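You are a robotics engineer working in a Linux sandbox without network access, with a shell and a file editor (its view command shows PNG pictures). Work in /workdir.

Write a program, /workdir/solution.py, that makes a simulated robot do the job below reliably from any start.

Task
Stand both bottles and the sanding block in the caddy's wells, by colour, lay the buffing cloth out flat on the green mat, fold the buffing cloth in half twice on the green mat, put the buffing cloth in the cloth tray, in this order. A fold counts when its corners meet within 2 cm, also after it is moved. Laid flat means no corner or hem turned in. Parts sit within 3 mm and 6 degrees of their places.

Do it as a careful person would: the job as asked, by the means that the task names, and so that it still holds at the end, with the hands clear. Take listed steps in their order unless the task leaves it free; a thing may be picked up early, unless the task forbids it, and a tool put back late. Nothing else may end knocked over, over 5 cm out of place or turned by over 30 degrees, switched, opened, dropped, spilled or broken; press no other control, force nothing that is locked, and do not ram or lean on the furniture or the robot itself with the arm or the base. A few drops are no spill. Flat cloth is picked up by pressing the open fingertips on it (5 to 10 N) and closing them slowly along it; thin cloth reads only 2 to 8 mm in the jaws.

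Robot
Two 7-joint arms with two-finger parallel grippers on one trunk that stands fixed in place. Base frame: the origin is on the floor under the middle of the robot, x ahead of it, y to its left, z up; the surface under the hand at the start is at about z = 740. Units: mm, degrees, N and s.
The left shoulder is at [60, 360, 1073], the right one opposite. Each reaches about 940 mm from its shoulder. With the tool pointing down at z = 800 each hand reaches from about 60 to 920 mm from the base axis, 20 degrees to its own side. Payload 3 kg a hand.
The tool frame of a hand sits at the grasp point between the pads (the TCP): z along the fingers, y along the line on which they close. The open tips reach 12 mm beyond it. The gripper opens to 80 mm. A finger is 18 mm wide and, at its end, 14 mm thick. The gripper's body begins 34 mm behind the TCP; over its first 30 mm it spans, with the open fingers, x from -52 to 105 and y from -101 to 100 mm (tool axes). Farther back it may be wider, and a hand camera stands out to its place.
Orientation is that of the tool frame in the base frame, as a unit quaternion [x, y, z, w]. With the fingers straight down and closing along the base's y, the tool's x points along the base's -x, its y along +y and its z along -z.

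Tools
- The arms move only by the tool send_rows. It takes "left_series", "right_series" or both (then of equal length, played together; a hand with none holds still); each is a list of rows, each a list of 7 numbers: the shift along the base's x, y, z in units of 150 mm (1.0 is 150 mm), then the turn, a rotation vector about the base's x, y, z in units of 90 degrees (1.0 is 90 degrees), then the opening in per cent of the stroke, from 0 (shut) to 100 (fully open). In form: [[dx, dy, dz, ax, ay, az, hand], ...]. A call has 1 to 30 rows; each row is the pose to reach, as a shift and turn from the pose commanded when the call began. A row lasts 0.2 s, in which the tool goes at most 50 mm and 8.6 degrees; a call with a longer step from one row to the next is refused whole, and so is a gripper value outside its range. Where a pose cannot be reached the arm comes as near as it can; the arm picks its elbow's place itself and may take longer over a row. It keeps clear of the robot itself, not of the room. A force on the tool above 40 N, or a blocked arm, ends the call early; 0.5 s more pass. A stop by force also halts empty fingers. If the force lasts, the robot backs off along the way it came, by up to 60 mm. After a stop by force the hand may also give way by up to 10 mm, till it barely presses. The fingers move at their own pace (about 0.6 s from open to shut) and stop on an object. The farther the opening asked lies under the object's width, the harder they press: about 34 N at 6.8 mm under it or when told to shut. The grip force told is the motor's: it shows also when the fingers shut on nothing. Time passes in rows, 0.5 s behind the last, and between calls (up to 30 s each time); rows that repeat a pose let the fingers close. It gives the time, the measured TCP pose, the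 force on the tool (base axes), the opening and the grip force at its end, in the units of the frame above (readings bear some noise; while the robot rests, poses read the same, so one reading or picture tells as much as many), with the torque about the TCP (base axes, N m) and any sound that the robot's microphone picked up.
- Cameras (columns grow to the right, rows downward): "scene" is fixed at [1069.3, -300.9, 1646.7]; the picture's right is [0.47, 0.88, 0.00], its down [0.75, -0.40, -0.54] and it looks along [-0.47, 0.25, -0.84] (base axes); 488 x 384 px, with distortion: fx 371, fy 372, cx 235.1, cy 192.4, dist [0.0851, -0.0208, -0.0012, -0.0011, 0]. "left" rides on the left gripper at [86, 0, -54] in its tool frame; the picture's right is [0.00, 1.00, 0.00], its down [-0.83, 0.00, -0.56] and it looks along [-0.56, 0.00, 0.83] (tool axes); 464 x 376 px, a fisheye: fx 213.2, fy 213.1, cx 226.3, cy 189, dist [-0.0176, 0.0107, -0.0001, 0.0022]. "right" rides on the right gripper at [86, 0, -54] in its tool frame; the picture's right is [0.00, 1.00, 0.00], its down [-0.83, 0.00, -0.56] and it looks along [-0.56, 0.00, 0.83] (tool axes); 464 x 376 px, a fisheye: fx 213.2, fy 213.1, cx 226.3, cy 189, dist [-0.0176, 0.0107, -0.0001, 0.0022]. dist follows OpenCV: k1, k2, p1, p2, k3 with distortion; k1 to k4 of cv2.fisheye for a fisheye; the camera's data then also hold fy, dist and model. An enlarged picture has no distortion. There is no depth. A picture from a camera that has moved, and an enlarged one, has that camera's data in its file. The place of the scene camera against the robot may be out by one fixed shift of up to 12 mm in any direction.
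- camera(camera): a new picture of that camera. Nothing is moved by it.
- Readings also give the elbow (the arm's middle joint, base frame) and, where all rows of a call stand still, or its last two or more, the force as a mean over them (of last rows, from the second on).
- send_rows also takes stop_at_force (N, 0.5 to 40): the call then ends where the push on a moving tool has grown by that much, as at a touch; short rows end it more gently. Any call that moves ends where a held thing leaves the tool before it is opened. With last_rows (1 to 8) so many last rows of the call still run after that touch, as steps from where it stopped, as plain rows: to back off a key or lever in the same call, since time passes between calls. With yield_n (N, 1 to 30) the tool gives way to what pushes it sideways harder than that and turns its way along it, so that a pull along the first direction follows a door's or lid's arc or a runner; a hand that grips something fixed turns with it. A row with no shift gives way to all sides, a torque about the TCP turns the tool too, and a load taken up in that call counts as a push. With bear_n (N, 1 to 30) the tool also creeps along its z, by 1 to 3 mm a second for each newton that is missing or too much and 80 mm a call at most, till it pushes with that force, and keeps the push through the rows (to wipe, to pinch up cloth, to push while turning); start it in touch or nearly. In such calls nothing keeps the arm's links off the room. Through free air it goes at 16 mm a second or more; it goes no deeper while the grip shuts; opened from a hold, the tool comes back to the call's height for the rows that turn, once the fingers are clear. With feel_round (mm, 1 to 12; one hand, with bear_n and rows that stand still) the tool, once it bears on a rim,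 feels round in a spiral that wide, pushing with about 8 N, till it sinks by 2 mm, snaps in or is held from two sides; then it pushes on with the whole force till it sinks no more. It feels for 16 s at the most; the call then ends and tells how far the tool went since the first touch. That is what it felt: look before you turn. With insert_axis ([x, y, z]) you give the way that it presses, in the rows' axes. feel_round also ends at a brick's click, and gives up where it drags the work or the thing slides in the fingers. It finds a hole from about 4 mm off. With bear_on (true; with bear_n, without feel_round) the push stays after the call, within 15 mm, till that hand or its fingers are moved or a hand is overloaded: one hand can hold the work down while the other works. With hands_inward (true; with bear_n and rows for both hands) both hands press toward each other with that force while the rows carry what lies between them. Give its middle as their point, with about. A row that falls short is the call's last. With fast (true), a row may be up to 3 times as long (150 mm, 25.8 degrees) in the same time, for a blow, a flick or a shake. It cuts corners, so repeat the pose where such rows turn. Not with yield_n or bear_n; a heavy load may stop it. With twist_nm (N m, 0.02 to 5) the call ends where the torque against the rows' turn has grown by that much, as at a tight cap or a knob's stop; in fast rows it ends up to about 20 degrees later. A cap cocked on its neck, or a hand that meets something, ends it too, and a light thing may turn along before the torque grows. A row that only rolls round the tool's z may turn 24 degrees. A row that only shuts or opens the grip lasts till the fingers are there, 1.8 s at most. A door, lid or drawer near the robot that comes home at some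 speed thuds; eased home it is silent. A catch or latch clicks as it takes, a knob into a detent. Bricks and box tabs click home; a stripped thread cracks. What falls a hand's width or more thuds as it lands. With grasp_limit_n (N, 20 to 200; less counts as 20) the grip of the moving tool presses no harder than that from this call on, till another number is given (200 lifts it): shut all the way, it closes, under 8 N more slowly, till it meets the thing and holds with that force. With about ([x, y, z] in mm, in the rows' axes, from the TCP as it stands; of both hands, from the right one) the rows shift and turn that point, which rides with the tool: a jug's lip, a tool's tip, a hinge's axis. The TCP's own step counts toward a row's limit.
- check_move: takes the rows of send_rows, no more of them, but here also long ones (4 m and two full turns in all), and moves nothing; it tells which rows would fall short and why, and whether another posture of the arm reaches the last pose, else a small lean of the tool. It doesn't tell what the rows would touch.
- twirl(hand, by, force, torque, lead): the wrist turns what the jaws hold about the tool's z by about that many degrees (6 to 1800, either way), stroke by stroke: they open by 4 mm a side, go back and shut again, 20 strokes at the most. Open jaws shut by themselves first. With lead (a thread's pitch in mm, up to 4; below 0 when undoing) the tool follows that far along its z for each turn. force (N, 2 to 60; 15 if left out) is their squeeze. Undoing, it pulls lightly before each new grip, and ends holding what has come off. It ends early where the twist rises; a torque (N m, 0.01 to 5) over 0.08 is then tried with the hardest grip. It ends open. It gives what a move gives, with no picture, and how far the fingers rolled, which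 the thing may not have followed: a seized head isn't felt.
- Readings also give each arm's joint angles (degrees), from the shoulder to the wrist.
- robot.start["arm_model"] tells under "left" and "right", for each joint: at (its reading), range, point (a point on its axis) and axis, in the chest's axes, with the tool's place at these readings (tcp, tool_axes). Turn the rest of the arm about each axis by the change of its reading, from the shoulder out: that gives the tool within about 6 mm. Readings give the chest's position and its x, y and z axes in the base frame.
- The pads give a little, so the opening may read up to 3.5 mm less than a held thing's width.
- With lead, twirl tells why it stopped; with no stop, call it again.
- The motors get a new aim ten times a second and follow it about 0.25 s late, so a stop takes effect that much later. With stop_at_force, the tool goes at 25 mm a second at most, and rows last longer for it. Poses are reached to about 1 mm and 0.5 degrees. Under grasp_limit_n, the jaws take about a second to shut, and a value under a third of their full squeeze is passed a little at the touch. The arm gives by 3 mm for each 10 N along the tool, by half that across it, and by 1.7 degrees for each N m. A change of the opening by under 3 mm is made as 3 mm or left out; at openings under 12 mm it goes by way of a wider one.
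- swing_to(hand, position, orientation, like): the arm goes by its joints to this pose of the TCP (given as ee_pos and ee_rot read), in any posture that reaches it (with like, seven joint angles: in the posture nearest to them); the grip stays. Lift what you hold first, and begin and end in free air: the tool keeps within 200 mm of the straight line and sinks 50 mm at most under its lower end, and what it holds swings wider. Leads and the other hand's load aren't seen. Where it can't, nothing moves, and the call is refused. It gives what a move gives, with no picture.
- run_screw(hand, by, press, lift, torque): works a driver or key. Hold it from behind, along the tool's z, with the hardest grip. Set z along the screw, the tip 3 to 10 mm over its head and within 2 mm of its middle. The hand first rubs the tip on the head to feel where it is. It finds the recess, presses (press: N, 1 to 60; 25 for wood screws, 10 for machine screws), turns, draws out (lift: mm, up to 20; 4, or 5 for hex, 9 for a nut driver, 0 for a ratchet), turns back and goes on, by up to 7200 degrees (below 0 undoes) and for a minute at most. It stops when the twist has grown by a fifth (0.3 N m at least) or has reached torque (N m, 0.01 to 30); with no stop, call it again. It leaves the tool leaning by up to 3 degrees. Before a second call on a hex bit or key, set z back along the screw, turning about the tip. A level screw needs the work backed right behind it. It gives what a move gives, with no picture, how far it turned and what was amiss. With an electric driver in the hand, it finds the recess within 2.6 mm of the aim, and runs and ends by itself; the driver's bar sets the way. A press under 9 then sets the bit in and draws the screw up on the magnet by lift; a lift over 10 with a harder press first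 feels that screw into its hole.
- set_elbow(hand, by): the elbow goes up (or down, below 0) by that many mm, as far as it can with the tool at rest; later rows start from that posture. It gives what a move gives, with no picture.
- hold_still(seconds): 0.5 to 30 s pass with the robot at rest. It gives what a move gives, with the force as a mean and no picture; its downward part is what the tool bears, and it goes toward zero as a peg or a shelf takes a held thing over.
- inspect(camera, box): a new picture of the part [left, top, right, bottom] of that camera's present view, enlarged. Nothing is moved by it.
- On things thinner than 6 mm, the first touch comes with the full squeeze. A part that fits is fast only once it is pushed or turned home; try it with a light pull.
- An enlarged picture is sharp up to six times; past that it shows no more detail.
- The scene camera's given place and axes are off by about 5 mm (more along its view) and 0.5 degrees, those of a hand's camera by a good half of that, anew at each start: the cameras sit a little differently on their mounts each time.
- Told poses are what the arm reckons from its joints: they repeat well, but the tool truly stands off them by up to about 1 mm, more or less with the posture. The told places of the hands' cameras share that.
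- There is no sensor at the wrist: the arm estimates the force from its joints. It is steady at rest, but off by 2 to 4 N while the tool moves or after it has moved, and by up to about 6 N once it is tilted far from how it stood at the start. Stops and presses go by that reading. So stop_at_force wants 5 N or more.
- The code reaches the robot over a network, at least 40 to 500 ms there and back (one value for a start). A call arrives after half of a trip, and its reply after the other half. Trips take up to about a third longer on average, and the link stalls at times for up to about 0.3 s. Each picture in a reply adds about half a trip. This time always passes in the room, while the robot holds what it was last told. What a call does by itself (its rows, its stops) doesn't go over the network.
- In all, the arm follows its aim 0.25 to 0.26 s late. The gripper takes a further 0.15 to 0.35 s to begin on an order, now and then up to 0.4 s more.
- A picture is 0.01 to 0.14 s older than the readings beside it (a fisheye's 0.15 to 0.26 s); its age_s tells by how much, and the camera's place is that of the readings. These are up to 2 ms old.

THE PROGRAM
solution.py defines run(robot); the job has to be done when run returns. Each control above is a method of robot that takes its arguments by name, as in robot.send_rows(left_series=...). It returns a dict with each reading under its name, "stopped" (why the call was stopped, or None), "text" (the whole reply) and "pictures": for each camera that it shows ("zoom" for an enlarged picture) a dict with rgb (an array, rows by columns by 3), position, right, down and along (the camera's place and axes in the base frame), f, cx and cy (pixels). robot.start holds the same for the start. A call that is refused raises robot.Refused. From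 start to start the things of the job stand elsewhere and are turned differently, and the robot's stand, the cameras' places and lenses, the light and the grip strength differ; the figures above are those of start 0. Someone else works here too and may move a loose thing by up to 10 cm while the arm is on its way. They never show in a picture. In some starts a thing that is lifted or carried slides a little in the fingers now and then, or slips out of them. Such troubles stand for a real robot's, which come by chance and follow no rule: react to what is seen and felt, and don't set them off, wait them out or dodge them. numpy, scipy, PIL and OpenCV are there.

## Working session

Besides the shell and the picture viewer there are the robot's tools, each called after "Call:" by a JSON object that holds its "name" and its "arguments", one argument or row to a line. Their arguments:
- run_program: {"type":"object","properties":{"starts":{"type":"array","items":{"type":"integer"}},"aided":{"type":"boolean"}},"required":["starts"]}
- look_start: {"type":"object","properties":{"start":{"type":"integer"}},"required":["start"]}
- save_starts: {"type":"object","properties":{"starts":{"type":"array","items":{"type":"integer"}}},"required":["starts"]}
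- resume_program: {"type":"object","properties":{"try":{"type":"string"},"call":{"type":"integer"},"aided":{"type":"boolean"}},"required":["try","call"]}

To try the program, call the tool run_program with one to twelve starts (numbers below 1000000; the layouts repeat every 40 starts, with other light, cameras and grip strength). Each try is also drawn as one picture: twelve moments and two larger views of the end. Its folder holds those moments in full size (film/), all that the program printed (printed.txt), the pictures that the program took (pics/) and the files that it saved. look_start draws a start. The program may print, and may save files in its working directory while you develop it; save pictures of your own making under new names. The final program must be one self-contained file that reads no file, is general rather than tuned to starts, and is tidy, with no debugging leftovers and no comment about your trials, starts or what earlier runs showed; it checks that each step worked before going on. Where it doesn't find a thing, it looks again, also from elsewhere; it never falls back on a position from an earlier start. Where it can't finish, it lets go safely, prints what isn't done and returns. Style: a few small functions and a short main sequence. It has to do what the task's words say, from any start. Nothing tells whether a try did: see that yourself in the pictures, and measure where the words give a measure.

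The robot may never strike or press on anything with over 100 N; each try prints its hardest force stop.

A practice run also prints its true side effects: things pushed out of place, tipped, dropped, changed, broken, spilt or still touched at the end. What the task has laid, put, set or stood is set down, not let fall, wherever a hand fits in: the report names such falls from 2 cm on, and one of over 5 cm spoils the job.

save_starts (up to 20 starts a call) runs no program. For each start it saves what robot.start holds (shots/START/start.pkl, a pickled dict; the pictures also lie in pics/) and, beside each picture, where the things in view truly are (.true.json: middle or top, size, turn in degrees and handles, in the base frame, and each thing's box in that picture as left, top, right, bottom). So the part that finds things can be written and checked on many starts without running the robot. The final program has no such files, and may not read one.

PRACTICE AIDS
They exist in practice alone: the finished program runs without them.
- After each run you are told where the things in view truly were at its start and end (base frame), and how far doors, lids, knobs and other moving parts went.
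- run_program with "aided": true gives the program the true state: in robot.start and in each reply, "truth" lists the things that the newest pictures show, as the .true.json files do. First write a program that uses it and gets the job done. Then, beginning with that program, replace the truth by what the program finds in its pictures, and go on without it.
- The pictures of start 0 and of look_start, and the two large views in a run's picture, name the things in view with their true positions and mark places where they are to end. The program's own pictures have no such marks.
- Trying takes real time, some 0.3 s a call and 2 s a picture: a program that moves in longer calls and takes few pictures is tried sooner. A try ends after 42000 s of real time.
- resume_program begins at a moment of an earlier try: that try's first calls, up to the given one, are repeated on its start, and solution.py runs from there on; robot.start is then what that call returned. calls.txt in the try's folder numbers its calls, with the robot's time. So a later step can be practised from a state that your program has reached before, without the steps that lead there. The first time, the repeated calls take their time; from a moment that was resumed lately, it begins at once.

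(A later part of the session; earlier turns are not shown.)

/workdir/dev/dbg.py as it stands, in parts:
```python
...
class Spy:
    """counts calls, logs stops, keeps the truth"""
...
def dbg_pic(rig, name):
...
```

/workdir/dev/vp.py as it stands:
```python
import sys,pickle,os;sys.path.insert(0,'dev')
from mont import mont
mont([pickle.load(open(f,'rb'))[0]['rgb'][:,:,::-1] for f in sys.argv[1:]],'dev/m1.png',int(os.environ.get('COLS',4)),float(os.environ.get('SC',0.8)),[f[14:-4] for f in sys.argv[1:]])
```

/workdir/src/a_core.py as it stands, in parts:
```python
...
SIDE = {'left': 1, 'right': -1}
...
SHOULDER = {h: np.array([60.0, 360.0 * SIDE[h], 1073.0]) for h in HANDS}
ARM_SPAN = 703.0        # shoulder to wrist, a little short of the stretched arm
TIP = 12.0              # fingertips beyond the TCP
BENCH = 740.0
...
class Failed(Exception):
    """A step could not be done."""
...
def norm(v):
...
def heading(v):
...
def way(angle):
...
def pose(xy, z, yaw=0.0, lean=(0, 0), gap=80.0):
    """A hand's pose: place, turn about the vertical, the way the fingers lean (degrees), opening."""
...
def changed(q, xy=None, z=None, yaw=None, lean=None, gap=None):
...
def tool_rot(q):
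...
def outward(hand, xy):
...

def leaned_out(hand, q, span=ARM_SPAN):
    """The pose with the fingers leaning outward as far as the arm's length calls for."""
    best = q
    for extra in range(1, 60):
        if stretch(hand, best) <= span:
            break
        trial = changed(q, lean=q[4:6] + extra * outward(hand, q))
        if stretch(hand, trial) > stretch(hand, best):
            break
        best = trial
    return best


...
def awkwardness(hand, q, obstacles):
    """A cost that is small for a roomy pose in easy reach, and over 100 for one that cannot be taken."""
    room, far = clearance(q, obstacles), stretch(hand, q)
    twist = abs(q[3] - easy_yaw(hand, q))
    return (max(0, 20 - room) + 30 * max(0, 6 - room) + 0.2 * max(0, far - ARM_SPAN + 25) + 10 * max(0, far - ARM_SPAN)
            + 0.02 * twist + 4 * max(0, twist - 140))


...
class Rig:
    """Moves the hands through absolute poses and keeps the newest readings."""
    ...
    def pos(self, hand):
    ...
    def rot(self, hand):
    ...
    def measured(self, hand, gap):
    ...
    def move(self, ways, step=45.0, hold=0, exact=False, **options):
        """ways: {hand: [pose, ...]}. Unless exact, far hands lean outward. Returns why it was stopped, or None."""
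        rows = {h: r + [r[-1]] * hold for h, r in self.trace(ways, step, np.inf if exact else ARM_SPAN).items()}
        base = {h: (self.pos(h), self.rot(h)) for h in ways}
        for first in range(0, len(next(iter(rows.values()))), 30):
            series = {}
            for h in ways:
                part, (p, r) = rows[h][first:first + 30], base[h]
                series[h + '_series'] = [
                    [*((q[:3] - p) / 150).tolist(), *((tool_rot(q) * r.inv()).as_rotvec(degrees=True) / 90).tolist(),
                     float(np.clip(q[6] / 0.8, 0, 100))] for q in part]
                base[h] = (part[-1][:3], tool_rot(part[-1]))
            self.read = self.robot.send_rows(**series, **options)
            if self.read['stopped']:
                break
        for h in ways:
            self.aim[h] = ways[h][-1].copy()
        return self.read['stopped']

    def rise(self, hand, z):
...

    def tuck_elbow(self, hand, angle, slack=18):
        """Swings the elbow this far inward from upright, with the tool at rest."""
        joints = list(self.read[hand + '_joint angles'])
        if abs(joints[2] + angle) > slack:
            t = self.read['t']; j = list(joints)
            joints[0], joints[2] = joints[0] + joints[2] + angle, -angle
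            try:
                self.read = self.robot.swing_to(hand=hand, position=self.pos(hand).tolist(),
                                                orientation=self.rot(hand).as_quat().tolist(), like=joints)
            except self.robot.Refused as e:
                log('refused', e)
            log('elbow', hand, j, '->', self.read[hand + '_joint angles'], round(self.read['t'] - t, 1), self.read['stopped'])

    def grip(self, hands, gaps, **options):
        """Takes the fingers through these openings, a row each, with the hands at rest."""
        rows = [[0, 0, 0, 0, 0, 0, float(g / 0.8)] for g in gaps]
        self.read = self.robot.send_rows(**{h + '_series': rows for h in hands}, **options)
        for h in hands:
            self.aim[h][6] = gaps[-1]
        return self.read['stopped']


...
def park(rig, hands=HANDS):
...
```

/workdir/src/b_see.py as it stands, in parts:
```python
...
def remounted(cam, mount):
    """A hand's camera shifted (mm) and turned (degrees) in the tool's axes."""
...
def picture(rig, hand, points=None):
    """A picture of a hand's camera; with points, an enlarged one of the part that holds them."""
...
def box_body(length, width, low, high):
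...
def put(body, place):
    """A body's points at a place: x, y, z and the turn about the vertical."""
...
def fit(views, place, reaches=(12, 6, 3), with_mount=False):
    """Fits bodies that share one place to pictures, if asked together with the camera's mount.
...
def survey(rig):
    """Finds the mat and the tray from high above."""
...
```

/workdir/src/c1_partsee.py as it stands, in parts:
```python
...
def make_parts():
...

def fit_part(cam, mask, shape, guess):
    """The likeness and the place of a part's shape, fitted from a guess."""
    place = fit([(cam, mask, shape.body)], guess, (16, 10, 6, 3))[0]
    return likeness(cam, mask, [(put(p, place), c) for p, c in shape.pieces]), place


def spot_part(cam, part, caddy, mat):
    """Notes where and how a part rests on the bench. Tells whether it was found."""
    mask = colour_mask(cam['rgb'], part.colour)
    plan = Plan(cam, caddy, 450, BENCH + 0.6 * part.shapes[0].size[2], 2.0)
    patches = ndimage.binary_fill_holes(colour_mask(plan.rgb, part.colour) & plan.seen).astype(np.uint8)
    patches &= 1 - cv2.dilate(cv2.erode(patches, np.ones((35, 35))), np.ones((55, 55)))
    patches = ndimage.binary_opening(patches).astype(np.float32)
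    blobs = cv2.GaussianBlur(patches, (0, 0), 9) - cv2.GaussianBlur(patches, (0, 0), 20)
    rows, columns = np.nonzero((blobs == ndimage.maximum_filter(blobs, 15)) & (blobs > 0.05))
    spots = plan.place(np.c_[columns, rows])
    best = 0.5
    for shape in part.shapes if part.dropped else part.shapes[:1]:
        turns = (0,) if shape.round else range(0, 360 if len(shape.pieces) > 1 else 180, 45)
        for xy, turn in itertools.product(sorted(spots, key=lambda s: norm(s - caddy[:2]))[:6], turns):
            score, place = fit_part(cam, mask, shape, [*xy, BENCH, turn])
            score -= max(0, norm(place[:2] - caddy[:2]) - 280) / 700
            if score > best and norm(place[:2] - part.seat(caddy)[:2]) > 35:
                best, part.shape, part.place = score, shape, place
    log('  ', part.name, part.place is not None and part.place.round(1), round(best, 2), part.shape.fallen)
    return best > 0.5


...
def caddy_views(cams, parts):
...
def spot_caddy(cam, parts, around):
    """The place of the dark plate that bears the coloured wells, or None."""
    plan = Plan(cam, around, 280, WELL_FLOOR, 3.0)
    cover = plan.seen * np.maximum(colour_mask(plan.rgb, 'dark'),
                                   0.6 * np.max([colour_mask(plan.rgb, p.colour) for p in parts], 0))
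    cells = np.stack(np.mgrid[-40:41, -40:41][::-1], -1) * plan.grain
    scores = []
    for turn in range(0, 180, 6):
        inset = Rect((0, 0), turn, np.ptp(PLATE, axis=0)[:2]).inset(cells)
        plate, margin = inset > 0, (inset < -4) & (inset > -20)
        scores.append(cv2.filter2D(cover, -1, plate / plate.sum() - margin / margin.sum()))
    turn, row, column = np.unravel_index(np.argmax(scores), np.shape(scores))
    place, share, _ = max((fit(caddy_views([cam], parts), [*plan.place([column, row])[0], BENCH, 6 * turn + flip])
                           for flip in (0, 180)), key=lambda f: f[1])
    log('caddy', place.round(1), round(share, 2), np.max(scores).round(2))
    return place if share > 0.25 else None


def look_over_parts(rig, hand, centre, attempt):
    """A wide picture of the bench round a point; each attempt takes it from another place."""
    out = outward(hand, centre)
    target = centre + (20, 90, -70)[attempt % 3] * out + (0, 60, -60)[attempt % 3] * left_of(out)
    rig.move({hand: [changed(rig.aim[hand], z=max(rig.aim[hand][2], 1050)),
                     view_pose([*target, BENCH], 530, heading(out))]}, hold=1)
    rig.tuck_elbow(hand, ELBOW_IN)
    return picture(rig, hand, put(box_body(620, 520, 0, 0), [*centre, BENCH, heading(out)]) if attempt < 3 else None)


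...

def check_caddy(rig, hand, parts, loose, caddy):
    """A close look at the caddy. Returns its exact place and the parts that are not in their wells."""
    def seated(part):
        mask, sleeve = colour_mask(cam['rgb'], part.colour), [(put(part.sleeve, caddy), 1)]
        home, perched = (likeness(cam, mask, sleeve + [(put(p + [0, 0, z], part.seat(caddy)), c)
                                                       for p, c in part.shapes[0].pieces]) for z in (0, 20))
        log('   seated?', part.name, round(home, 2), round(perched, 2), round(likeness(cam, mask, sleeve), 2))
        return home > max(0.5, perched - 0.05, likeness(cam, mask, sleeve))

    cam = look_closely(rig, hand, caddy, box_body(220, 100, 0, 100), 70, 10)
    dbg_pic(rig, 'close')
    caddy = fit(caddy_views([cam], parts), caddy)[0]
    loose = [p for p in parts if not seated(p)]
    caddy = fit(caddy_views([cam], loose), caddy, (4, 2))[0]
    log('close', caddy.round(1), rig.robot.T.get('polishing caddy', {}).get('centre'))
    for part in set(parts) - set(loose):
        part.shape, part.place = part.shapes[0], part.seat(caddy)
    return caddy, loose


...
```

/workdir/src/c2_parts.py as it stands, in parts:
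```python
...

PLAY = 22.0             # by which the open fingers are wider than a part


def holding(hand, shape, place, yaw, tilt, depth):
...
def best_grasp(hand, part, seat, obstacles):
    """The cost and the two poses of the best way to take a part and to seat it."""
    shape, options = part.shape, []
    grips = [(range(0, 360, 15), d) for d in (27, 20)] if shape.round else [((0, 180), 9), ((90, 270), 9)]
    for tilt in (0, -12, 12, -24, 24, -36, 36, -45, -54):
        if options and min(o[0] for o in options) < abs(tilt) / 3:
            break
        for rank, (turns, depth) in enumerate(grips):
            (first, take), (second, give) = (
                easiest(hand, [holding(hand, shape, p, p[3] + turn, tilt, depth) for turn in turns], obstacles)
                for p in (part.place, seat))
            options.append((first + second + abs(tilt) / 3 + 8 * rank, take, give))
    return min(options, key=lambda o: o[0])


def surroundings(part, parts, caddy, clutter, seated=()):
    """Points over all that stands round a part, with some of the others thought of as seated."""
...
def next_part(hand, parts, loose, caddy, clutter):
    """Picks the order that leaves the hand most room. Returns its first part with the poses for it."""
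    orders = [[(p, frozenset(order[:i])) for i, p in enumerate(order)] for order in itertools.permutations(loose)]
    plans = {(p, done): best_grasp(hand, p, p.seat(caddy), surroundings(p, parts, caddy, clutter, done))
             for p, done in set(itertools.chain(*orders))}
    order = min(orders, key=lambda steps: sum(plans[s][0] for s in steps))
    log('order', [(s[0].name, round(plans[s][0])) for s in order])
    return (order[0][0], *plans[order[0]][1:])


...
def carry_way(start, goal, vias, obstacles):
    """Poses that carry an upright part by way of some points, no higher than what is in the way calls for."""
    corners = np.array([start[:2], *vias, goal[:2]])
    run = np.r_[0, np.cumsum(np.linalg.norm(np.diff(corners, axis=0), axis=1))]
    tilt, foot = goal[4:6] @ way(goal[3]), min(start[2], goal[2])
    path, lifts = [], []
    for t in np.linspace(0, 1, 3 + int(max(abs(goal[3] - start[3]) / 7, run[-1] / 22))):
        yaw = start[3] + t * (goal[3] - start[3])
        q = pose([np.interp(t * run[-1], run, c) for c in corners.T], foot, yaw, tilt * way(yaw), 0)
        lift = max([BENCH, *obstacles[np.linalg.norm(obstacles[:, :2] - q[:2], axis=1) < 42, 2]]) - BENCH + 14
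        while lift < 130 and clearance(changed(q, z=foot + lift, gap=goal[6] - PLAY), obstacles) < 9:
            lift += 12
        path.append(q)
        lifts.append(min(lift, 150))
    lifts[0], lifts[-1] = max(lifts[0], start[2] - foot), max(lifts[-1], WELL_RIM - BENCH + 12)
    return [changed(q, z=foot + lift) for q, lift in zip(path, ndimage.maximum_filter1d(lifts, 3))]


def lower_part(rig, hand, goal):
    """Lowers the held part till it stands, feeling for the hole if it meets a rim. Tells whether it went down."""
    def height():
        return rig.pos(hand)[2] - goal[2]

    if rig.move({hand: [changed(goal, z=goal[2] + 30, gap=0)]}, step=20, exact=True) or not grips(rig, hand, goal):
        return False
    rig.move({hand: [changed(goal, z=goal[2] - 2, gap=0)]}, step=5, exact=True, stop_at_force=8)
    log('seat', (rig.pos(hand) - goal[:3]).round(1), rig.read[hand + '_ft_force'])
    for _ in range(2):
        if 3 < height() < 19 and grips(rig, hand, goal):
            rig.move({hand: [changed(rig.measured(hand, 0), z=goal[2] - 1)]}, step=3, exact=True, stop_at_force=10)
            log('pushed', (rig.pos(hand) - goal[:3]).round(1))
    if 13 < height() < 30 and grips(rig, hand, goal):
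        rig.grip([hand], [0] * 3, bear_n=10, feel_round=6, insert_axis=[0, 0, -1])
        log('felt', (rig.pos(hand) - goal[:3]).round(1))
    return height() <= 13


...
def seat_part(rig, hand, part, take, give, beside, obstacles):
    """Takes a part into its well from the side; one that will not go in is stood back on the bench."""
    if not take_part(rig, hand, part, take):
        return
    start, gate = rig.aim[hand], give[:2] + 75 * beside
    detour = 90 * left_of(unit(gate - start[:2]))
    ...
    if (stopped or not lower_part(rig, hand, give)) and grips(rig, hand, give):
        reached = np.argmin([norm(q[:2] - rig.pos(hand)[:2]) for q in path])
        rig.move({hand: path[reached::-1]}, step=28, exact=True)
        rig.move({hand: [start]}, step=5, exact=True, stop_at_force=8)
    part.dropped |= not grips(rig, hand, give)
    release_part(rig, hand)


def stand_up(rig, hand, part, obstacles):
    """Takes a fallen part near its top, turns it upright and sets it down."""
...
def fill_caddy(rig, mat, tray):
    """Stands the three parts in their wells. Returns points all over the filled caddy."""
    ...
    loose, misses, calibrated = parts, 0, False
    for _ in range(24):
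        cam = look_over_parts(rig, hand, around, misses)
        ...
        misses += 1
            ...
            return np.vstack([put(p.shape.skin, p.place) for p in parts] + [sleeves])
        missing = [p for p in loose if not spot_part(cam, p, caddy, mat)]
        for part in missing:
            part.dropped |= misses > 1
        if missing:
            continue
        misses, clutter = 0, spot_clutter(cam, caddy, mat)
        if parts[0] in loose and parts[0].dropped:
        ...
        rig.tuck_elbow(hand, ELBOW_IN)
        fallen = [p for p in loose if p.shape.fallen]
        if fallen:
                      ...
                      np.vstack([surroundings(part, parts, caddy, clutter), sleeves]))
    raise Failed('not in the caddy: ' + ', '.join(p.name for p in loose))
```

```bash
cd /workdir && grep -v "seated?" runs/014_start10/log.txt | cut -c1-230 | sed -n 1,40p; echo; grep -n -B6 -A4 "STOP call 36" runs/014_start54/log.txt | cut -c1-250; sed -n 30,40p runs/014_start54/calls.txt | cut -c1-200; ls runs/014_start54/ | head -30; rm -f dev/m1.png; COLS=3 SC=0.9 python3 dev/vp.py runs/014_start54/p0[5-9]*.pkl runs/014_start54/p13*
```

```text
elbow right [9.0, -10.4, 5.7, 112.7, 1.0, 77.6, -0.7] -> [51.9, -12.6, -33.1, 112.6, -7.2, 77.9, 5.8] 2.2 None
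p01_wide t 7.8 call 6 []
caddy [ 684.1 -177.6  740.    -4. ] 0.89 0.76
calibrated [ 680.7 -177.9  740.    -3.7] 0.97 [ 2.9  -1.41 -1.93 -0.24  0.01 -0.02]
p02_close t 24.6 call 14 [[71.5, 23.7, -58.0, 117.8, 30.0, 42.6, -89.9]]
close [ 680.9 -177.9  740.    -3.5] [680.0, -178.0, 754.0]
   sanding block [ 518.5 -329.4  740.    67.3] 0.99 False
   sealant bottle [ 512.4 -223.1  740.   -31.9] 0.76 False
   polish bottle [ 722.7 -357.9  740.   -14.1] 0.89 False
order [('sealant bottle', 0), ('polish bottle', 5), ('sanding block', 18)]
hover sealant bottle [ 0.1 -1.7  0.   9.5] 0.9 [ 512. -223.  805.   58.    0.    0.   56.]
p03_hover t 32.0 call 17 [[79.8, 20.8, -59.1, 141.0, 35.0, 32.7, -66.1]]
grip 32.1 31.4 [ 512.  -224.6  804.4]
carried [14, 14, 14, 14, 14, 14, 14, 14, 14, 42, 42, 42, 42, 42] 32.1
  STOP call 22 stopped in row 5 (right hand): the force on the tool changed by as much as was asked; the commanded pose now l
seat [ 0.8 -0.2 15.9] [-0.5, -1.0, -1.3]
pushed [ 0.2 -0.1 -0.4]
elbow right [112.9, 14.9, -105.9, 104.4, 14.6, 80.0, -10.6] -> [40.6, -3.5, -25.1, 104.8, -1.3, 78.4, 1.3] 3.2 None
p04_wide t 54.5 call 28 []
caddy [ 681.4 -177.4  740.   356.2] 0.77 0.73
p05_close t 58.2 call 30 [[35.9, 13.3, -20.0, 119.9, 7.0, 37.6, -74.8]]
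close [ 680.9 -177.8  740.   356.5] [681.0, -178.0, 754.0]
   sanding block [ 518.6 -329.2  740.    68.2] 0.99 False
   polish bottle [ 722.1 -357.6  740.    34.4] 0.88 False
elbow right [35.9, 13.3, -20.0, 119.9, 7.0, 37.6, -74.8] -> [48.3, 14.9, -32.8, 119.8, 12.5, 38.1, -78.5] 2.1 None
order [('sanding block', 18), ('polish bottle', 5)]
hover sanding block [ 1.  -1.7  0.  -0.9] 0.99 [ 519. -329.  777.   68.  -17.  -42.   52.]
p06_hover t 69.7 call 34 [[52.9, 33.9, -37.2, 125.6, -17.3, 57.1, -39.4]]
grip 30.0 31.1 [ 519.7 -330.1  776.6]
carried [14, 14, 14, 14, 14, 14, 14, 14, 14, 14, 14, 14, 14, 14, 42, 42, 42, 42] 30.0
  STOP call 40 stopped in row 5 (right hand): the force on the tool changed by as much as was asked; the commanded pose now l
seat [-0.6 -0.5 16. ] [1.5, -0.6, -0.4]
pushed [-0.7 -0.1 -0.5]
  call 44 right hand out of reach, approached as far as the arm can: row 9 (row 9: joint 5, 6 at its end (1 is at the shoulder); short by 5.0 mm and 8.0 degrees)
elbow right [76.8, 25.0, -67.0, 100.6, -163.2, -32.8, 38.2] -> [76.8, 25.1, -67.0, 100.6, -163.2, -32.8, 38.1] 1.0 None
p07_wide t 94.5 call 46 [[76.8, 25.1, -67.0, 100.6, -163.2, -32.8, 38.1]]
caddy [ 683.  -176.8  740.    -4. ] 0.54 0.69
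  call 47 right hand out of reach, approached as far as the arm can: row 1 (row 1: joint 5, 6 at its end (1 is at the shoulder); short by 8.0 mm and 5.0 degrees)
p08_close t 96.5 call 48 [[76.6, 25.0, -67.0, 100.7, -162.4, -32.8, 38.8]]
close [ 680.2 -177.2  740.    -3.9] [681.0, -178.0, 754.0]

27-   sealant bottle [ 655.8 -209.1  740.    35.8] 0.66 False
28-order [('sealant bottle', 9), ('sanding block', 15)]
29-hover sealant bottle [ -7.9   2.1   0.  -38.4] 0.96 [ 656. -209.  805.   66.   10.   22.   56.]
30-p06_hover t 63.5 call 31 [[33.9, 27.9, -21.7, 118.4, 59.1, 33.2, -100.0]]
31-grip 31.3 43.3 [ 648.  -206.8  804.8]
32-carried [14, 14, 14, 14, 42, 42, 42, 42, 42, 98, 98] 30.4
33:  STOP call 36 stopped in row 3 (right hand): the force on the tool changed by as much as was asked; the commanded pose now l
34-seat [ 0.6  0.  32.2] [-0.8, -0.6, 0.7]
35-  STOP call 37 stopped in row 10 (right hand): the held thing left the tool; the commanded pose is now the measured one
36-p07_wide t 88.0 call 42 []
37-caddy [ 738.3 -112.1  740.   351.6] 0.71 0.71
30 63.5 s send_rows
31 63.8 s camera
32 66.9 s send_rows
33 68.6 s send_rows
34 72.3 s send_rows
35 73.8 s send_rows
36 75.0 s send_rows
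37 77.6 s send_rows
38 81.7 s send_rows
39 83.0 s send_rows
40 84.7 s send_rows
calls.txt
film
film.png
log.txt
p01_wide.pkl
p02_close.pkl
p03_hover.pkl
p04_wide.pkl
p05_close.pkl
p06_hover.pkl
p07_wide.pkl
p08_close.pkl
p09_wide.pkl
p10_close.pkl
p11_wide.pkl
p12_close.pkl
p13_hover.pkl
p14_wide.pkl
p15_close.pkl
p16_wide.pkl
p17_close.pkl
p18_wide.pkl
p19_close.pkl
p20_wide.pkl
p21_wide.pkl
p22_wide.pkl
p23_wide.pkl
p24_wide.pkl
p25_close.pkl
p26_wide.pkl
```

View /workdir/dev/m1.png

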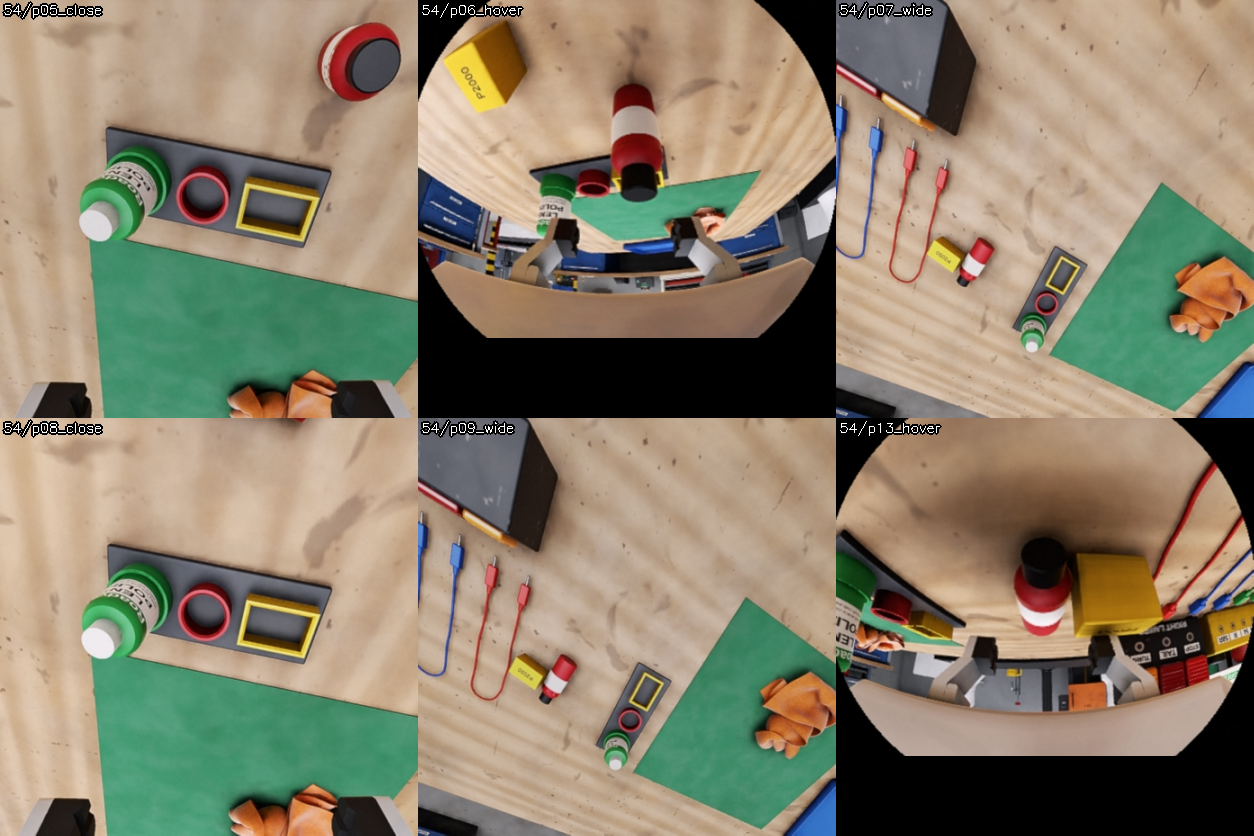

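```bash
cd /workdir && cat > dev/e10.py <<'EOF'


def run(robot):
    robot=Spy(robot); rig=Rig(robot); robot.rig=rig
    picture(rig,'right'); dbg_pic(rig,'held')
    picture(rig,'right',put(box_body(80,80,-80,30),[*rig.pos('right'),0])); dbg_pic(rig,'heldz')
    print(robot.T['sealant bottle'], rig.measured('right',0).round(1))
EOF
cat src/a_core.py src/b_see.py src/c1_partsee.py src/c2_parts.py dev/dbg.py dev/e10.py > solution.py
```

```text
(no output)
```

Call:
{"name": "resume_program", "arguments": {
  "try": "014_start54",
  "call": 35,
  "aided": true
}}

```text
start 54: the program ran to its end; ended at 75 s after 5 calls; force stops 0; side effects: sealant bottle is still touched; picture: runs/015_start54/film.png
truly, at the start (base frame, mm): polish bottle middle [871.0, -199.0, 790.0], turned -47.0 degrees; sealant bottle middle [648.0, -206.0, 786.0], turned 137.0 degrees; sanding block middle [717.0, -303.0, 763.0], turned -109.0 degrees; buffing cloth middle [632.0, 199.0, 761.0], its own corners [[674.0, 166.0, 743.0], [711.0, 243.0, 762.0], [582.0, 173.0, 743.0], [610.0, 106.0, 743.0]], 22% lying open; green mat top [709.0, 166.0, 742.0], turned 81.0 degrees; cloth tray top [820.0, 501.0, 744.0], turned 94.0 degrees; wiring chart middle [305.0, -572.0, 930.0], turned 81.0 degrees; breakout box middle [458.0, -595.0, 786.0], turned 81.0 degrees; left lamp cluster middle [437.0, -799.0, 804.0], turned 81.0 degrees; right lamp cluster middle [498.0, -394.0, 804.0], turned 81.0 degrees; green plug middle [575.0, -537.0, 746.0], turned 81.0 degrees; blue plug middle [583.0, -487.0, 746.0], turned 81.0 degrees; blue plug middle [590.0, -438.0, 746.0], turned 81.0 degrees; red plug middle [598.0, -388.0, 746.0], turned 81.0 degrees
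truly, at the end (base frame, mm): polish bottle middle [799.0, -121.0, 798.0], turned -11.0 degrees; sealant bottle middle [741.0, -113.0, 813.0], turned 77.0 degrees; sanding block middle [717.0, -303.0, 763.0], turned -109.0 degrees; buffing cloth middle [632.0, 199.0, 761.0], its own corners [[674.0, 166.0, 743.0], [711.0, 243.0, 762.0], [582.0, 173.0, 743.0], [610.0, 106.0, 743.0]], 22% lying open; green mat top [709.0, 166.0, 742.0], turned 81.0 degrees; cloth tray top [820.0, 501.0, 744.0], turned 94.0 degrees; polishing caddy middle [738.0, -111.0, 754.0], turned 171.0 degrees; red plug middle [605.0, -339.0, 746.0], turned 81.0 degrees; red test lead middle [719.0, -382.0, 742.0]; red plug middle [598.0, -388.0, 746.0], turned 81.0 degrees; blue plug middle [590.0, -438.0, 746.0], turned 81.0 degrees; right lamp cluster middle [498.0, -394.0, 804.0], turned 81.0 degrees; blue test lead middle [704.0, -481.0, 742.0]; blue plug middle [583.0, -487.0, 746.0], turned 81.0 degrees
{'name': 'sealant bottle', 'centre': [741.0, -113.0, 813.0], 'size': [34.0, 34.0, 92.0], 'yaw': 77.0, 'tilt': 6, 'foot_top_z': [765.0, 861.0]} [ 743.3 -112.5  845.1    6.7   23.9    3.     0. ]
```

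```bash
cd /workdir && rm -f dev/m1.png; COLS=3 SC=0.9 python3 dev/vp.py runs/015_start54/p*.pkl;  grep -v "seated?\|^p[0-9]\|^close\|^caddy" runs/014_start11/log.txt | cut -c1-200 | grep -i "stop\|grip\|carried\|ink\|seat"
```

```text
grip 50.2 45.9 [ 855.4 -231.8  777.1]
carried [14, 14, 14, 14, 14, 14, 14, 14, 14, 42, 42, 42, 42] 50.2
  STOP call 22 stopped in row 7 (right hand): the force on the tool changed by as much as was asked; the commanded pose now l
seat [0.4 0.2 0.6] [0.4, 0.6, 1.0]
grip 41.5 44.3 [ 936.5 -283.   813. ]
carried [14, 14, 14, 14, 14, 14, 42, 42, 42, 42, 42] 41.5
seat [-0.5  0.6  0.8] [-1.2, -0.6, 4.5]
grip 31.6 45.1 [469.3 -94.8 805.4]
  STOP call 49 stopped in row 7 (right hand): the held thing left the tool; the commanded pose is now the measured one
carried [14, 14, 14, 14, 14, 14, 14, 14, 14, 14, 14, 14, 14, 14, 14, 14, 14, 42, 42, 98, 98, 98] 0.0
grip 31.6 45.2 [ 505.3 -129.1  805.4]
carried [14, 14, 14, 14, 14, 14, 14, 14, 14, 14, 14, 14, 14, 14, 26, 42, 42, 98, 98, 98] 31.6
seat [ 0.4 -0.3  0.3] [-2.2, 0.1, 3.5]
```

View /workdir/dev/m1.png

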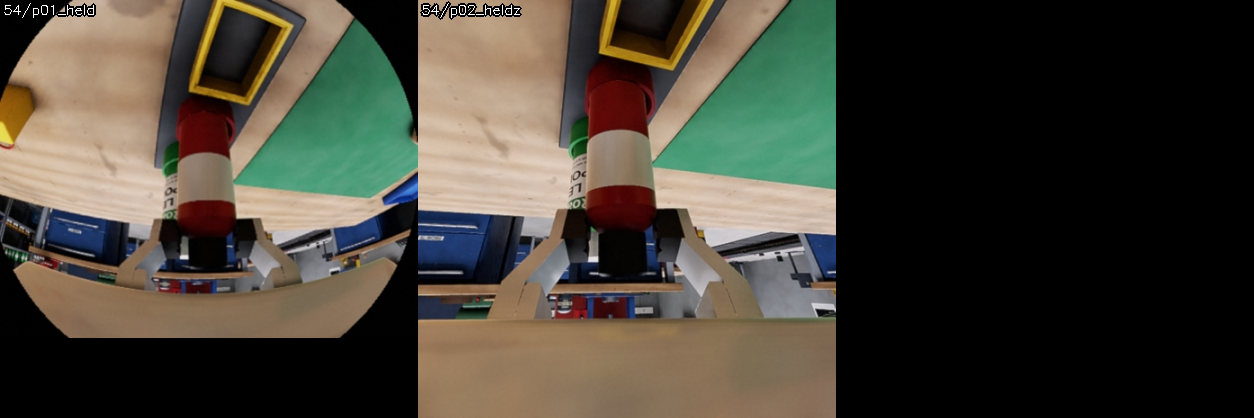

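```bash
cd /workdir && python3 - <<'EOF'
import re
p='src/a_core.py'; s=open(p).read()
s=s.replace('''def leaned_out(hand, q, span=ARM_SPAN):''','''def wrist_bend(hand, q):
    """Angle between the forearm and the fingers; near zero the wrist would have to spin round."""
    lean = q[4:6] @ outward(hand, q)
    wrist = [norm(q[:2] - SHOULDER[hand][:2]), q[2] - SHOULDER[hand][2]] + 207 * way(90 + lean) - 88 * way(lean)
    cosine = (norm(wrist) ** 2 + FOREARM ** 2 - UPPER_ARM ** 2) / (2 * norm(wrist) * FOREARM)
    return 78 + heading(wrist) - np.degrees(np.arccos(min(cosine, 1))) - lean


def leaned_out(hand, q, span=ARM_SPAN):''')
s=s.replace('''ARM_SPAN = 703.0 ''','''UPPER_ARM, FOREARM = 327.0, 393.0
ARM_SPAN = 703.0 ''')
s=s.replace("+ 0.02 * twist + 4 * max(0, twist - 140))","+ 0.02 * twist + 4 * max(0, twist - 140) + 2 * max(0, 18 - wrist_bend(hand, q)))")
s=s.replace('''        base = {h: (self.pos(h), self.rot(h)) for h in ways}
''','''        base = {h: (self.pos(h), self.rot(h)) for h in ways}
        self.aim.update({h: w[-1].copy() for h, w in ways.items()})
''')
s=s.replace('''            if self.read['stopped']:
                break
        for h in ways:
            self.aim[h] = ways[h][-1].copy()
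        return self.read['stopped']
''','''            if self.read['stopped'] or any(norm(self.pos(h) - base[h][0]) > 9 for h in ways):
                return self.read['stopped'] or 'out of reach'
        return None
''')
a=s.index('    def tuck_elbow'); b=s.index('    def grip(')
s=s[:a]+'''    def settle(self, hand, elbow=0):
        """In free air, swings an arm that is wound up or short of its aim into a plain posture,
        with the elbow this far inward."""
        joints, q = self.read[hand + '_joint angles'], leaned_out(hand, self.aim[hand])
        if abs(joints[2] + elbow) > 18 or abs(joints[4]) > 80 or norm(self.pos(hand) - q[:3]) > 9:
            out = heading(outward(hand, q))
            plain = [elbow - SIDE[hand] * out, joints[1], -elbow, joints[3], 0, 70, float(SIDE[hand] * (q[3] - out))]
            t = self.read['t']  # DBG
            try:
                self.read = self.robot.swing_to(hand=hand, position=q[:3].tolist(),
                                                orientation=tool_rot(q).as_quat().tolist(), like=plain)
            except self.robot.Refused:
                self.aim[hand] = self.measured(hand, q[6])
            log('settle', hand, joints, '->', self.read[hand + '_joint angles'], round(self.read['t'] - t, 1), self.read['stopped'])

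'''+s[b:]
open(p,'w').write(s)

p='src/c1_partsee.py'; s=open(p).read()
s=s.replace('rig.tuck_elbow','rig.settle')
s=s.replace('''        turns = (0,) if shape.round else range(0, 360 if len(shape.pieces) > 1 else 180, 45)
        for xy, turn in itertools.product(sorted(spots, key=lambda s: norm(s - caddy[:2]))[:6], turns):
            score, place = fit_part(cam, mask, shape, [*xy, BENCH, turn])
''','''        turns = (0,) if shape.round else range(0, 360 if len(shape.pieces) > 1 else 180, 45)
        foot = shape.pieces[0][0][:, 0].mean()
        for xy, turn in itertools.product(sorted(spots, key=lambda s: norm(s - caddy[:2]))[:6], turns):
            score, place = fit_part(cam, mask, shape, [*(xy - foot * way(turn)), BENCH, turn])
''')
open(p,'w').write(s)

p='src/c2_parts.py'; s=open(p).read()
s=s.replace('rig.tuck_elbow','rig.settle')
s=s.replace('''PLAY = 22.0             # by which the open fingers are wider than a part
''','''PLAY = 22.0             # by which the open fingers are wider than a part
SLIDE = 21.0            # room under a carried part, which may slide in the fingers
''')
s=s.replace("- BENCH + 14\n","- BENCH + SLIDE\n").replace("WELL_RIM - BENCH + 12)","WELL_RIM - BENCH + SLIDE)")
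s=s.replace("z=goal[2] + 30, gap=0","z=goal[2] + 20 + SLIDE, gap=0")
s=s.replace("if 13 < height() < 30 and","if 13 < height() < 26 and")
s=s.replace('''        reached = np.argmin([norm(q[:2] - rig.pos(hand)[:2]) for q in path])
        rig.move({hand: path[reached::-1]}, step=28, exact=True)
''','''        reached = np.argmin([norm(q[:2] - rig.pos(hand)[:2]) for q in path])
        rig.move({hand: [changed(q, z=q[2] + 10) for q in path[reached::-1]]}, step=28, exact=True)
''')
s=s.replace("for d in (27, 20)]","for d in (28, 21)]")
s=s.replace('''    return (order[0][0], *plans[order[0]][1:])''','''    return (order[0][0], *plans[order[0]])''')
s=s.replace("Returns its first part with the poses for it.","Returns its first part with its cost and poses.")
a=s.index("        fallen = [p for p in loose if p.shape.fallen]"); b=s.index("    raise Failed('not in the caddy")
s=s[:a]+'''        fallen, upright = ([p for p in loose if p.shape.fallen == state] for state in (True, False))
        part, cost, take, give = next_part(hand, parts, upright, caddy, clutter) if upright else [np.inf] * 4
        if fallen and cost > 100:
            part = fallen[attempt % len(fallen)]
        obstacles = np.vstack([surroundings(part, parts, caddy, clutter), sleeves])
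        if part.shape.fallen:
            stand_up(rig, hand, part, obstacles)
        else:
            seat_part(rig, hand, part, take, give, side * mat.axes[1], obstacles)
'''+s[b:]
s=s.replace("for _ in range(24):","for attempt in range(24):")
open(p,'w').write(s)
EOF
cat > dev/t5.py <<'EOF'
import sys,pickle,glob,time
for f in 'a_core b_see c1_partsee c2_parts'.split(): exec(open(f'src/{f}.py').read())
log=print
for f in sorted(glob.glob('runs/014_start54/p*wide.pkl'))[2:14]:
    cam,T,read,mount=pickle.load(open(f,'rb'))
    cam=remounted(dict(cam,tool=Rot.from_quat(read['right_ee_rot'])),mount['right'])
    part=make_parts()[1]; part.dropped=True; t=time.time()
    spot_part(cam,part,np.array([738,-112,740,351.]),None); print(round(time.time()-t,1))
print(T['sealant bottle'])
print(wrist_bend('left',pose((628,103.8),1053.2)), wrist_bend('right',pose((549.5,-328.9),1015.7)))
EOF
python3 dev/t5.py | paste - -
```

```text
   sealant bottle [ 707.1 -261.   740.   -19. ] 0.91 True	1.1
   sealant bottle [ 707.1 -261.1  740.   -19. ] 0.91 True	1.0
   sealant bottle [ 706.9 -261.4  740.   -19. ] 0.9 True	1.0
   sealant bottle [ 706.8 -261.1  740.   -19.2] 0.91 True	1.0
   sealant bottle [ 706.9 -261.3  740.   -19.2] 0.9 True	1.0
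   sealant bottle [ 706.9 -261.   740.   -19.1] 0.91 True	1.0
   sealant bottle [ 707.2 -261.2  740.   -19.2] 0.91 True	1.0
   sealant bottle [ 707.8 -260.1  740.   341.2] 0.91 True	1.1
   sealant bottle [ 706.5 -261.2  740.   -19.5] 0.9 True	1.0
   sealant bottle [ 706.7 -262.4  740.   -19.3] 0.91 True	1.2
   sealant bottle [ 707.1 -261.7  740.   -18.8] 0.91 True	1.2
   sealant bottle [ 707.1 -261.4  740.   -19.1] 0.9 True	1.0
{'name': 'sealant bottle', 'centre': [719.0, -264.0, 757.0], 'size': [34.0, 34.0, 92.0], 'yaw': 71.0, 'tilt': 90, 'foot_top_z': [733.0, 781.0]}	63.16542122400315 51.80545032730182
```

```bash
cd /workdir && cat > dev/e9.py <<'EOF'


def run(robot):
    robot=Spy(robot); rig=Rig(robot); robot.rig=rig
    mat,tray=survey(rig)
    try: fill_caddy(rig,mat,tray)
    except Failed as e: print(e)
    park(rig)
EOF
sed -i 's/for attempt in range(24)/for attempt in range(16)/' src/c2_parts.py
cat src/a_core.py src/b_see.py src/c1_partsee.py src/c2_parts.py dev/dbg.py dev/e9.py > solution.py
```

```text
(no output)
```

Call:
{"name": "resume_program", "arguments": {
  "try": "014_start54",
  "call": 40,
  "aided": true
}}

```text
start 54: the program ran to its end; ended at 137 s after 34 calls; force stops 0; side effects: none; picture: runs/016_start54/film.png
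truly, at the start (base frame, mm): polish bottle middle [871.0, -199.0, 790.0], turned -47.0 degrees; sealant bottle middle [648.0, -206.0, 786.0], turned 137.0 degrees; sanding block middle [717.0, -303.0, 763.0], turned -109.0 degrees; buffing cloth middle [632.0, 199.0, 761.0], its own corners [[674.0, 166.0, 743.0], [711.0, 243.0, 762.0], [582.0, 173.0, 743.0], [610.0, 106.0, 743.0]], 22% lying open; green mat top [709.0, 166.0, 742.0], turned 81.0 degrees; cloth tray top [820.0, 501.0, 744.0], turned 94.0 degrees; wiring chart middle [305.0, -572.0, 930.0], turned 81.0 degrees; breakout box middle [458.0, -595.0, 786.0], turned 81.0 degrees; left lamp cluster middle [437.0, -799.0, 804.0], turned 81.0 degrees; right lamp cluster middle [498.0, -394.0, 804.0], turned 81.0 degrees; green plug middle [575.0, -537.0, 746.0], turned 81.0 degrees; blue plug middle [583.0, -487.0, 746.0], turned 81.0 degrees; blue plug middle [590.0, -438.0, 746.0], turned 81.0 degrees; red plug middle [598.0, -388.0, 746.0], turned 81.0 degrees
truly, at the end (base frame, mm): polish bottle middle [799.0, -121.0, 798.0], turned -11.0 degrees; sealant bottle middle [732.0, -235.0, 757.0], turned -87.0 degrees; sanding block middle [717.0, -303.0, 763.0], turned -109.0 degrees; buffing cloth middle [632.0, 199.0, 761.0], its own corners [[674.0, 166.0, 743.0], [711.0, 243.0, 762.0], [582.0, 173.0, 743.0], [610.0, 106.0, 743.0]], 22% lying open; green mat top [709.0, 166.0, 742.0], turned 81.0 degrees; cloth tray top [820.0, 501.0, 744.0], turned 94.0 degrees; right lamp cluster middle [498.0, -394.0, 804.0], turned 81.0 degrees; wiring chart middle [305.0, -572.0, 930.0], turned 81.0 degrees
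not in the caddy: sanding block, sealant bottle
```

```bash
cd /workdir && grep -v "seated?\|^p[0-9]\|^close\|^caddy" runs/016_start54/log.txt | cut -c1-200 | head -50
```

```text
  call 4 heard: thud
settle right [33.0, 4.4, -13.2, 95.5, 1.2, 80.1, -0.9] -> [50.1, 4.9, -31.3, 95.8, 2.7, 80.0, -2.0] 1.5 None
calibrated [ 738.5 -111.8  740.   351.5] 0.87 [ 1.19 -1.45 -6.28 -0.15  0.35  0.05]
   sanding block [ 717.7 -304.5  740.    69.3] 0.94 False
   sealant bottle False 0.5 False
   sanding block [ 716.4 -306.1  740.    73.8] 0.9 False
   sealant bottle False 0.5 False
```

```bash
cd /workdir && grep -v "seated?" runs/016_start54/log.txt | cut -c1-160 | tail -22; rm -f dev/m1.png; COLS=4 SC=0.7 python3 dev/vp.py runs/016_start54/p*wide.pkl
```

```text
p02_close t 109.6 call 17 [[52.7, 29.8, -37.3, 100.9, 24.0, 46.7, -84.2]]
close [ 738.5 -112.1  740.   351.9] [738.0, -111.0, 754.0]
   sanding block [ 717.7 -304.5  740.    69.3] 0.94 False
   sealant bottle False 0.5 False
p03_wide t 113.7 call 19 []
caddy [ 492.6 -419.6  740.    79. ] 0.04 0.84
p04_wide t 116.4 call 21 []
caddy [ 472.  -413.3  740.    81.5] 0.08 0.68
p05_wide t 118.7 call 23 []
caddy [ 500.7 -419.2  740.    82.2] 0.11 0.81
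p06_wide t 121.0 call 25 []
caddy [ 737.7 -113.8  740.   351.4] 0.64 0.7
p07_close t 124.6 call 27 [[53.3, 29.4, -37.9, 101.7, 24.4, 46.6, -84.9]]
close [ 738.4 -111.8  740.   351.9] [738.0, -111.0, 754.0]
   sanding block [ 716.4 -306.1  740.    73.8] 0.9 False
   sealant bottle False 0.5 False
p08_wide t 128.8 call 29 []
caddy [ 472.6 -413.8  740.    81.8] 0.1 0.68
p09_wide t 131.1 call 31 []
caddy [ 500.9 -419.1  740.    82.3] 0.12 0.8
p10_wide t 133.4 call 33 []
caddy [ 738.5 -113.7  740.   351.4] 0.62 0.68
```

View /workdir/dev/m1.png

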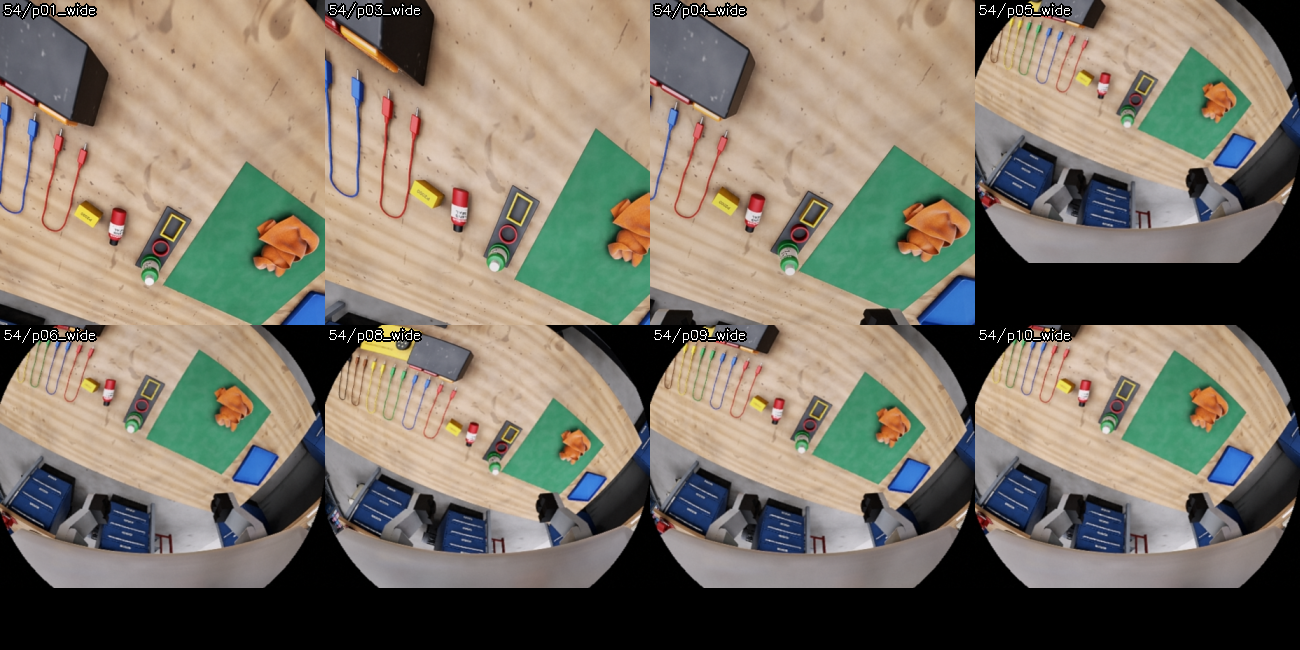

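```bash
cd /workdir && python3 - <<'EOF'
p='src/c1_partsee.py'; s=open(p).read()
a=s.index("    turn, row, column = np.unravel_index"); b=s.index("    log('caddy'")
s=s[:a]+'''    guesses = [[*plan.place(cell[::-1])[0], BENCH, 6 * np.argmax([s[cell] for s in scores]) + flip]
               for cell in peaks(np.max(scores, 0), 41, 0)[:4] for flip in (0, 180)]
    views = caddy_views([cam], parts)
    place, share, _ = max((fit(views, guess) for guess in guesses), key=lambda f: f[1], default=(None, 0, None))
'''+s[b:]
s=s.replace('''    rows, columns = np.nonzero((blobs == ndimage.maximum_filter(blobs, 15)) & (blobs > 0.05))
    spots = plan.place(np.c_[columns, rows])
    best = 0.5
    for shape in part.shapes if part.dropped else part.shapes[:1]:
''','''    spots = plan.place([cell[::-1] for cell in peaks(blobs, 15, 0.05)])
    best = 0.5
    for shape in part.shapes:
        if best > 0.6 and not part.dropped:
            break
''')
s=s.replace('''def fit_part(''','''def peaks(image, apart, least):
    """The cells of an image's local maxima, the highest first."""
    cells = zip(*np.nonzero((image == ndimage.maximum_filter(image, apart)) & (image > least)))
    return sorted(cells, key=lambda cell: -image[cell])


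def fit_part(''')
s=s.replace("def spot_part(cam, part, caddy, mat)","def spot_part(cam, part, caddy)")
s=s.replace("def check_caddy(rig, hand, parts, loose, caddy)","def check_caddy(rig, hand, parts, caddy)")
open(p,'w').write(s)
p='src/c2_parts.py'; s=open(p).read()
s=s.replace('''        missing = [p for p in loose if not spot_part(cam, p, caddy, mat)]
        for part in missing:
            part.dropped |= misses > 1
        if missing:
            continue
''','''        if not all(spot_part(cam, p, caddy) for p in loose):
            continue
''').replace("check_caddy(rig, hand, parts, loose, caddy)","check_caddy(rig, hand, parts, caddy)")
open(p,'w').write(s)
EOF
cat > dev/t5.py <<'EOF'
import sys,pickle,glob,time
for f in 'a_core b_see c1_partsee c2_parts'.split(): exec(open(f'src/{f}.py').read())
log=print
for f in sorted(glob.glob('runs/016_start54/p*wide.pkl')):
    cam,T,read,mount=pickle.load(open(f,'rb'))
    cam=remounted(dict(cam,tool=Rot.from_quat(read['right_ee_rot'])),mount['right'])
    parts=make_parts(); t=time.time()
    c=spot_caddy(cam,parts,np.array([700,-140]))
    spot_part(cam,parts[1],c); print(round(time.time()-t,1))
EOF
python3 dev/t5.py | paste - - -; cat src/a_core.py src/b_see.py src/c1_partsee.py src/c2_parts.py dev/dbg.py dev/e9.py > solution.py
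```

```text
caddy [ 740.6 -111.6  740.   351.7] 0.75 0.68	   sealant bottle [ 722.1 -234.3  740.     3.5] 0.9 True	1.4
caddy [ 738.7 -113.2  740.   351.6] 0.72 0.8	   sealant bottle [ 719.6 -237.4  740.     3.2] 0.84 True	1.6
caddy [ 738.  -113.3  740.   351.5] 0.73 0.68	   sealant bottle [ 719.6 -237.3  740.     3.3] 0.91 True	1.4
caddy [ 737.6 -114.4  740.   351.5] 0.64 0.82	   sealant bottle [ 719.5 -237.7  740.     4.1] 0.87 True	1.6
caddy [ 737.7 -113.8  740.   351.4] 0.64 0.69	   sealant bottle [ 718.8 -237.4  740.     4.1] 0.84 True	1.6
caddy [ 737.3 -113.5  740.   351.2] 0.6 0.68	   sealant bottle [ 719.6 -237.4  740.     4. ] 0.89 True	1.2
caddy [ 737.7 -114.4  740.   351.5] 0.65 0.8	   sealant bottle [ 719.9 -238.3  740.     2.7] 0.89 True	1.6
caddy [ 738.8 -113.7  740.   351.4] 0.64 0.68	   sealant bottle [ 719.6 -237.8  740.     3.1] 0.84 True	1.6
```

Call:
{"name": "resume_program", "arguments": {
  "try": "014_start54",
  "call": 40,
  "aided": true
}}

```text
start 54: the program ran to its end; ended at 266 s after 88 calls; force stops 0; side effects: none; picture: runs/017_start54/film.png
truly, at the start (base frame, mm): polish bottle middle [871.0, -199.0, 790.0], turned -47.0 degrees; sealant bottle middle [648.0, -206.0, 786.0], turned 137.0 degrees; sanding block middle [717.0, -303.0, 763.0], turned -109.0 degrees; buffing cloth middle [632.0, 199.0, 761.0], its own corners [[674.0, 166.0, 743.0], [711.0, 243.0, 762.0], [582.0, 173.0, 743.0], [610.0, 106.0, 743.0]], 22% lying open; green mat top [709.0, 166.0, 742.0], turned 81.0 degrees; cloth tray top [820.0, 501.0, 744.0], turned 94.0 degrees; wiring chart middle [305.0, -572.0, 930.0], turned 81.0 degrees; breakout box middle [458.0, -595.0, 786.0], turned 81.0 degrees; left lamp cluster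 middle [437.0, -799.0, 804.0], turned 81.0 degrees; right lamp cluster middle [498.0, -394.0, 804.0], turned 81.0 degrees; green plug middle [575.0, -537.0, 746.0], turned 81.0 degrees; blue plug middle [583.0, -487.0, 746.0], turned 81.0 degrees; blue plug middle [590.0, -438.0, 746.0], turned 81.0 degrees; red plug middle [598.0, -388.0, 746.0], turned 81.0 degrees
truly, at the end (base frame, mm): polish bottle middle [799.0, -121.0, 798.0], turned -11.0 degrees; sealant bottle middle [732.0, -235.0, 757.0], turned -87.0 degrees; sanding block middle [681.0, -103.0, 771.0], turned 172.0 degrees; buffing cloth middle [632.0, 199.0, 761.0], its own corners [[674.0, 166.0, 743.0], [711.0, 243.0, 762.0], [582.0, 173.0, 743.0], [610.0, 106.0, 743.0]], 22% lying open; green mat top [709.0, 166.0, 742.0], turned 81.0 degrees; cloth tray top [820.0, 501.0, 744.0], turned 94.0 degrees; right lamp cluster middle [498.0, -394.0, 804.0], turned 81.0 degrees; wiring chart middle [305.0, -572.0, 930.0], turned 81.0 degrees
not in the caddy: sealant bottle
```

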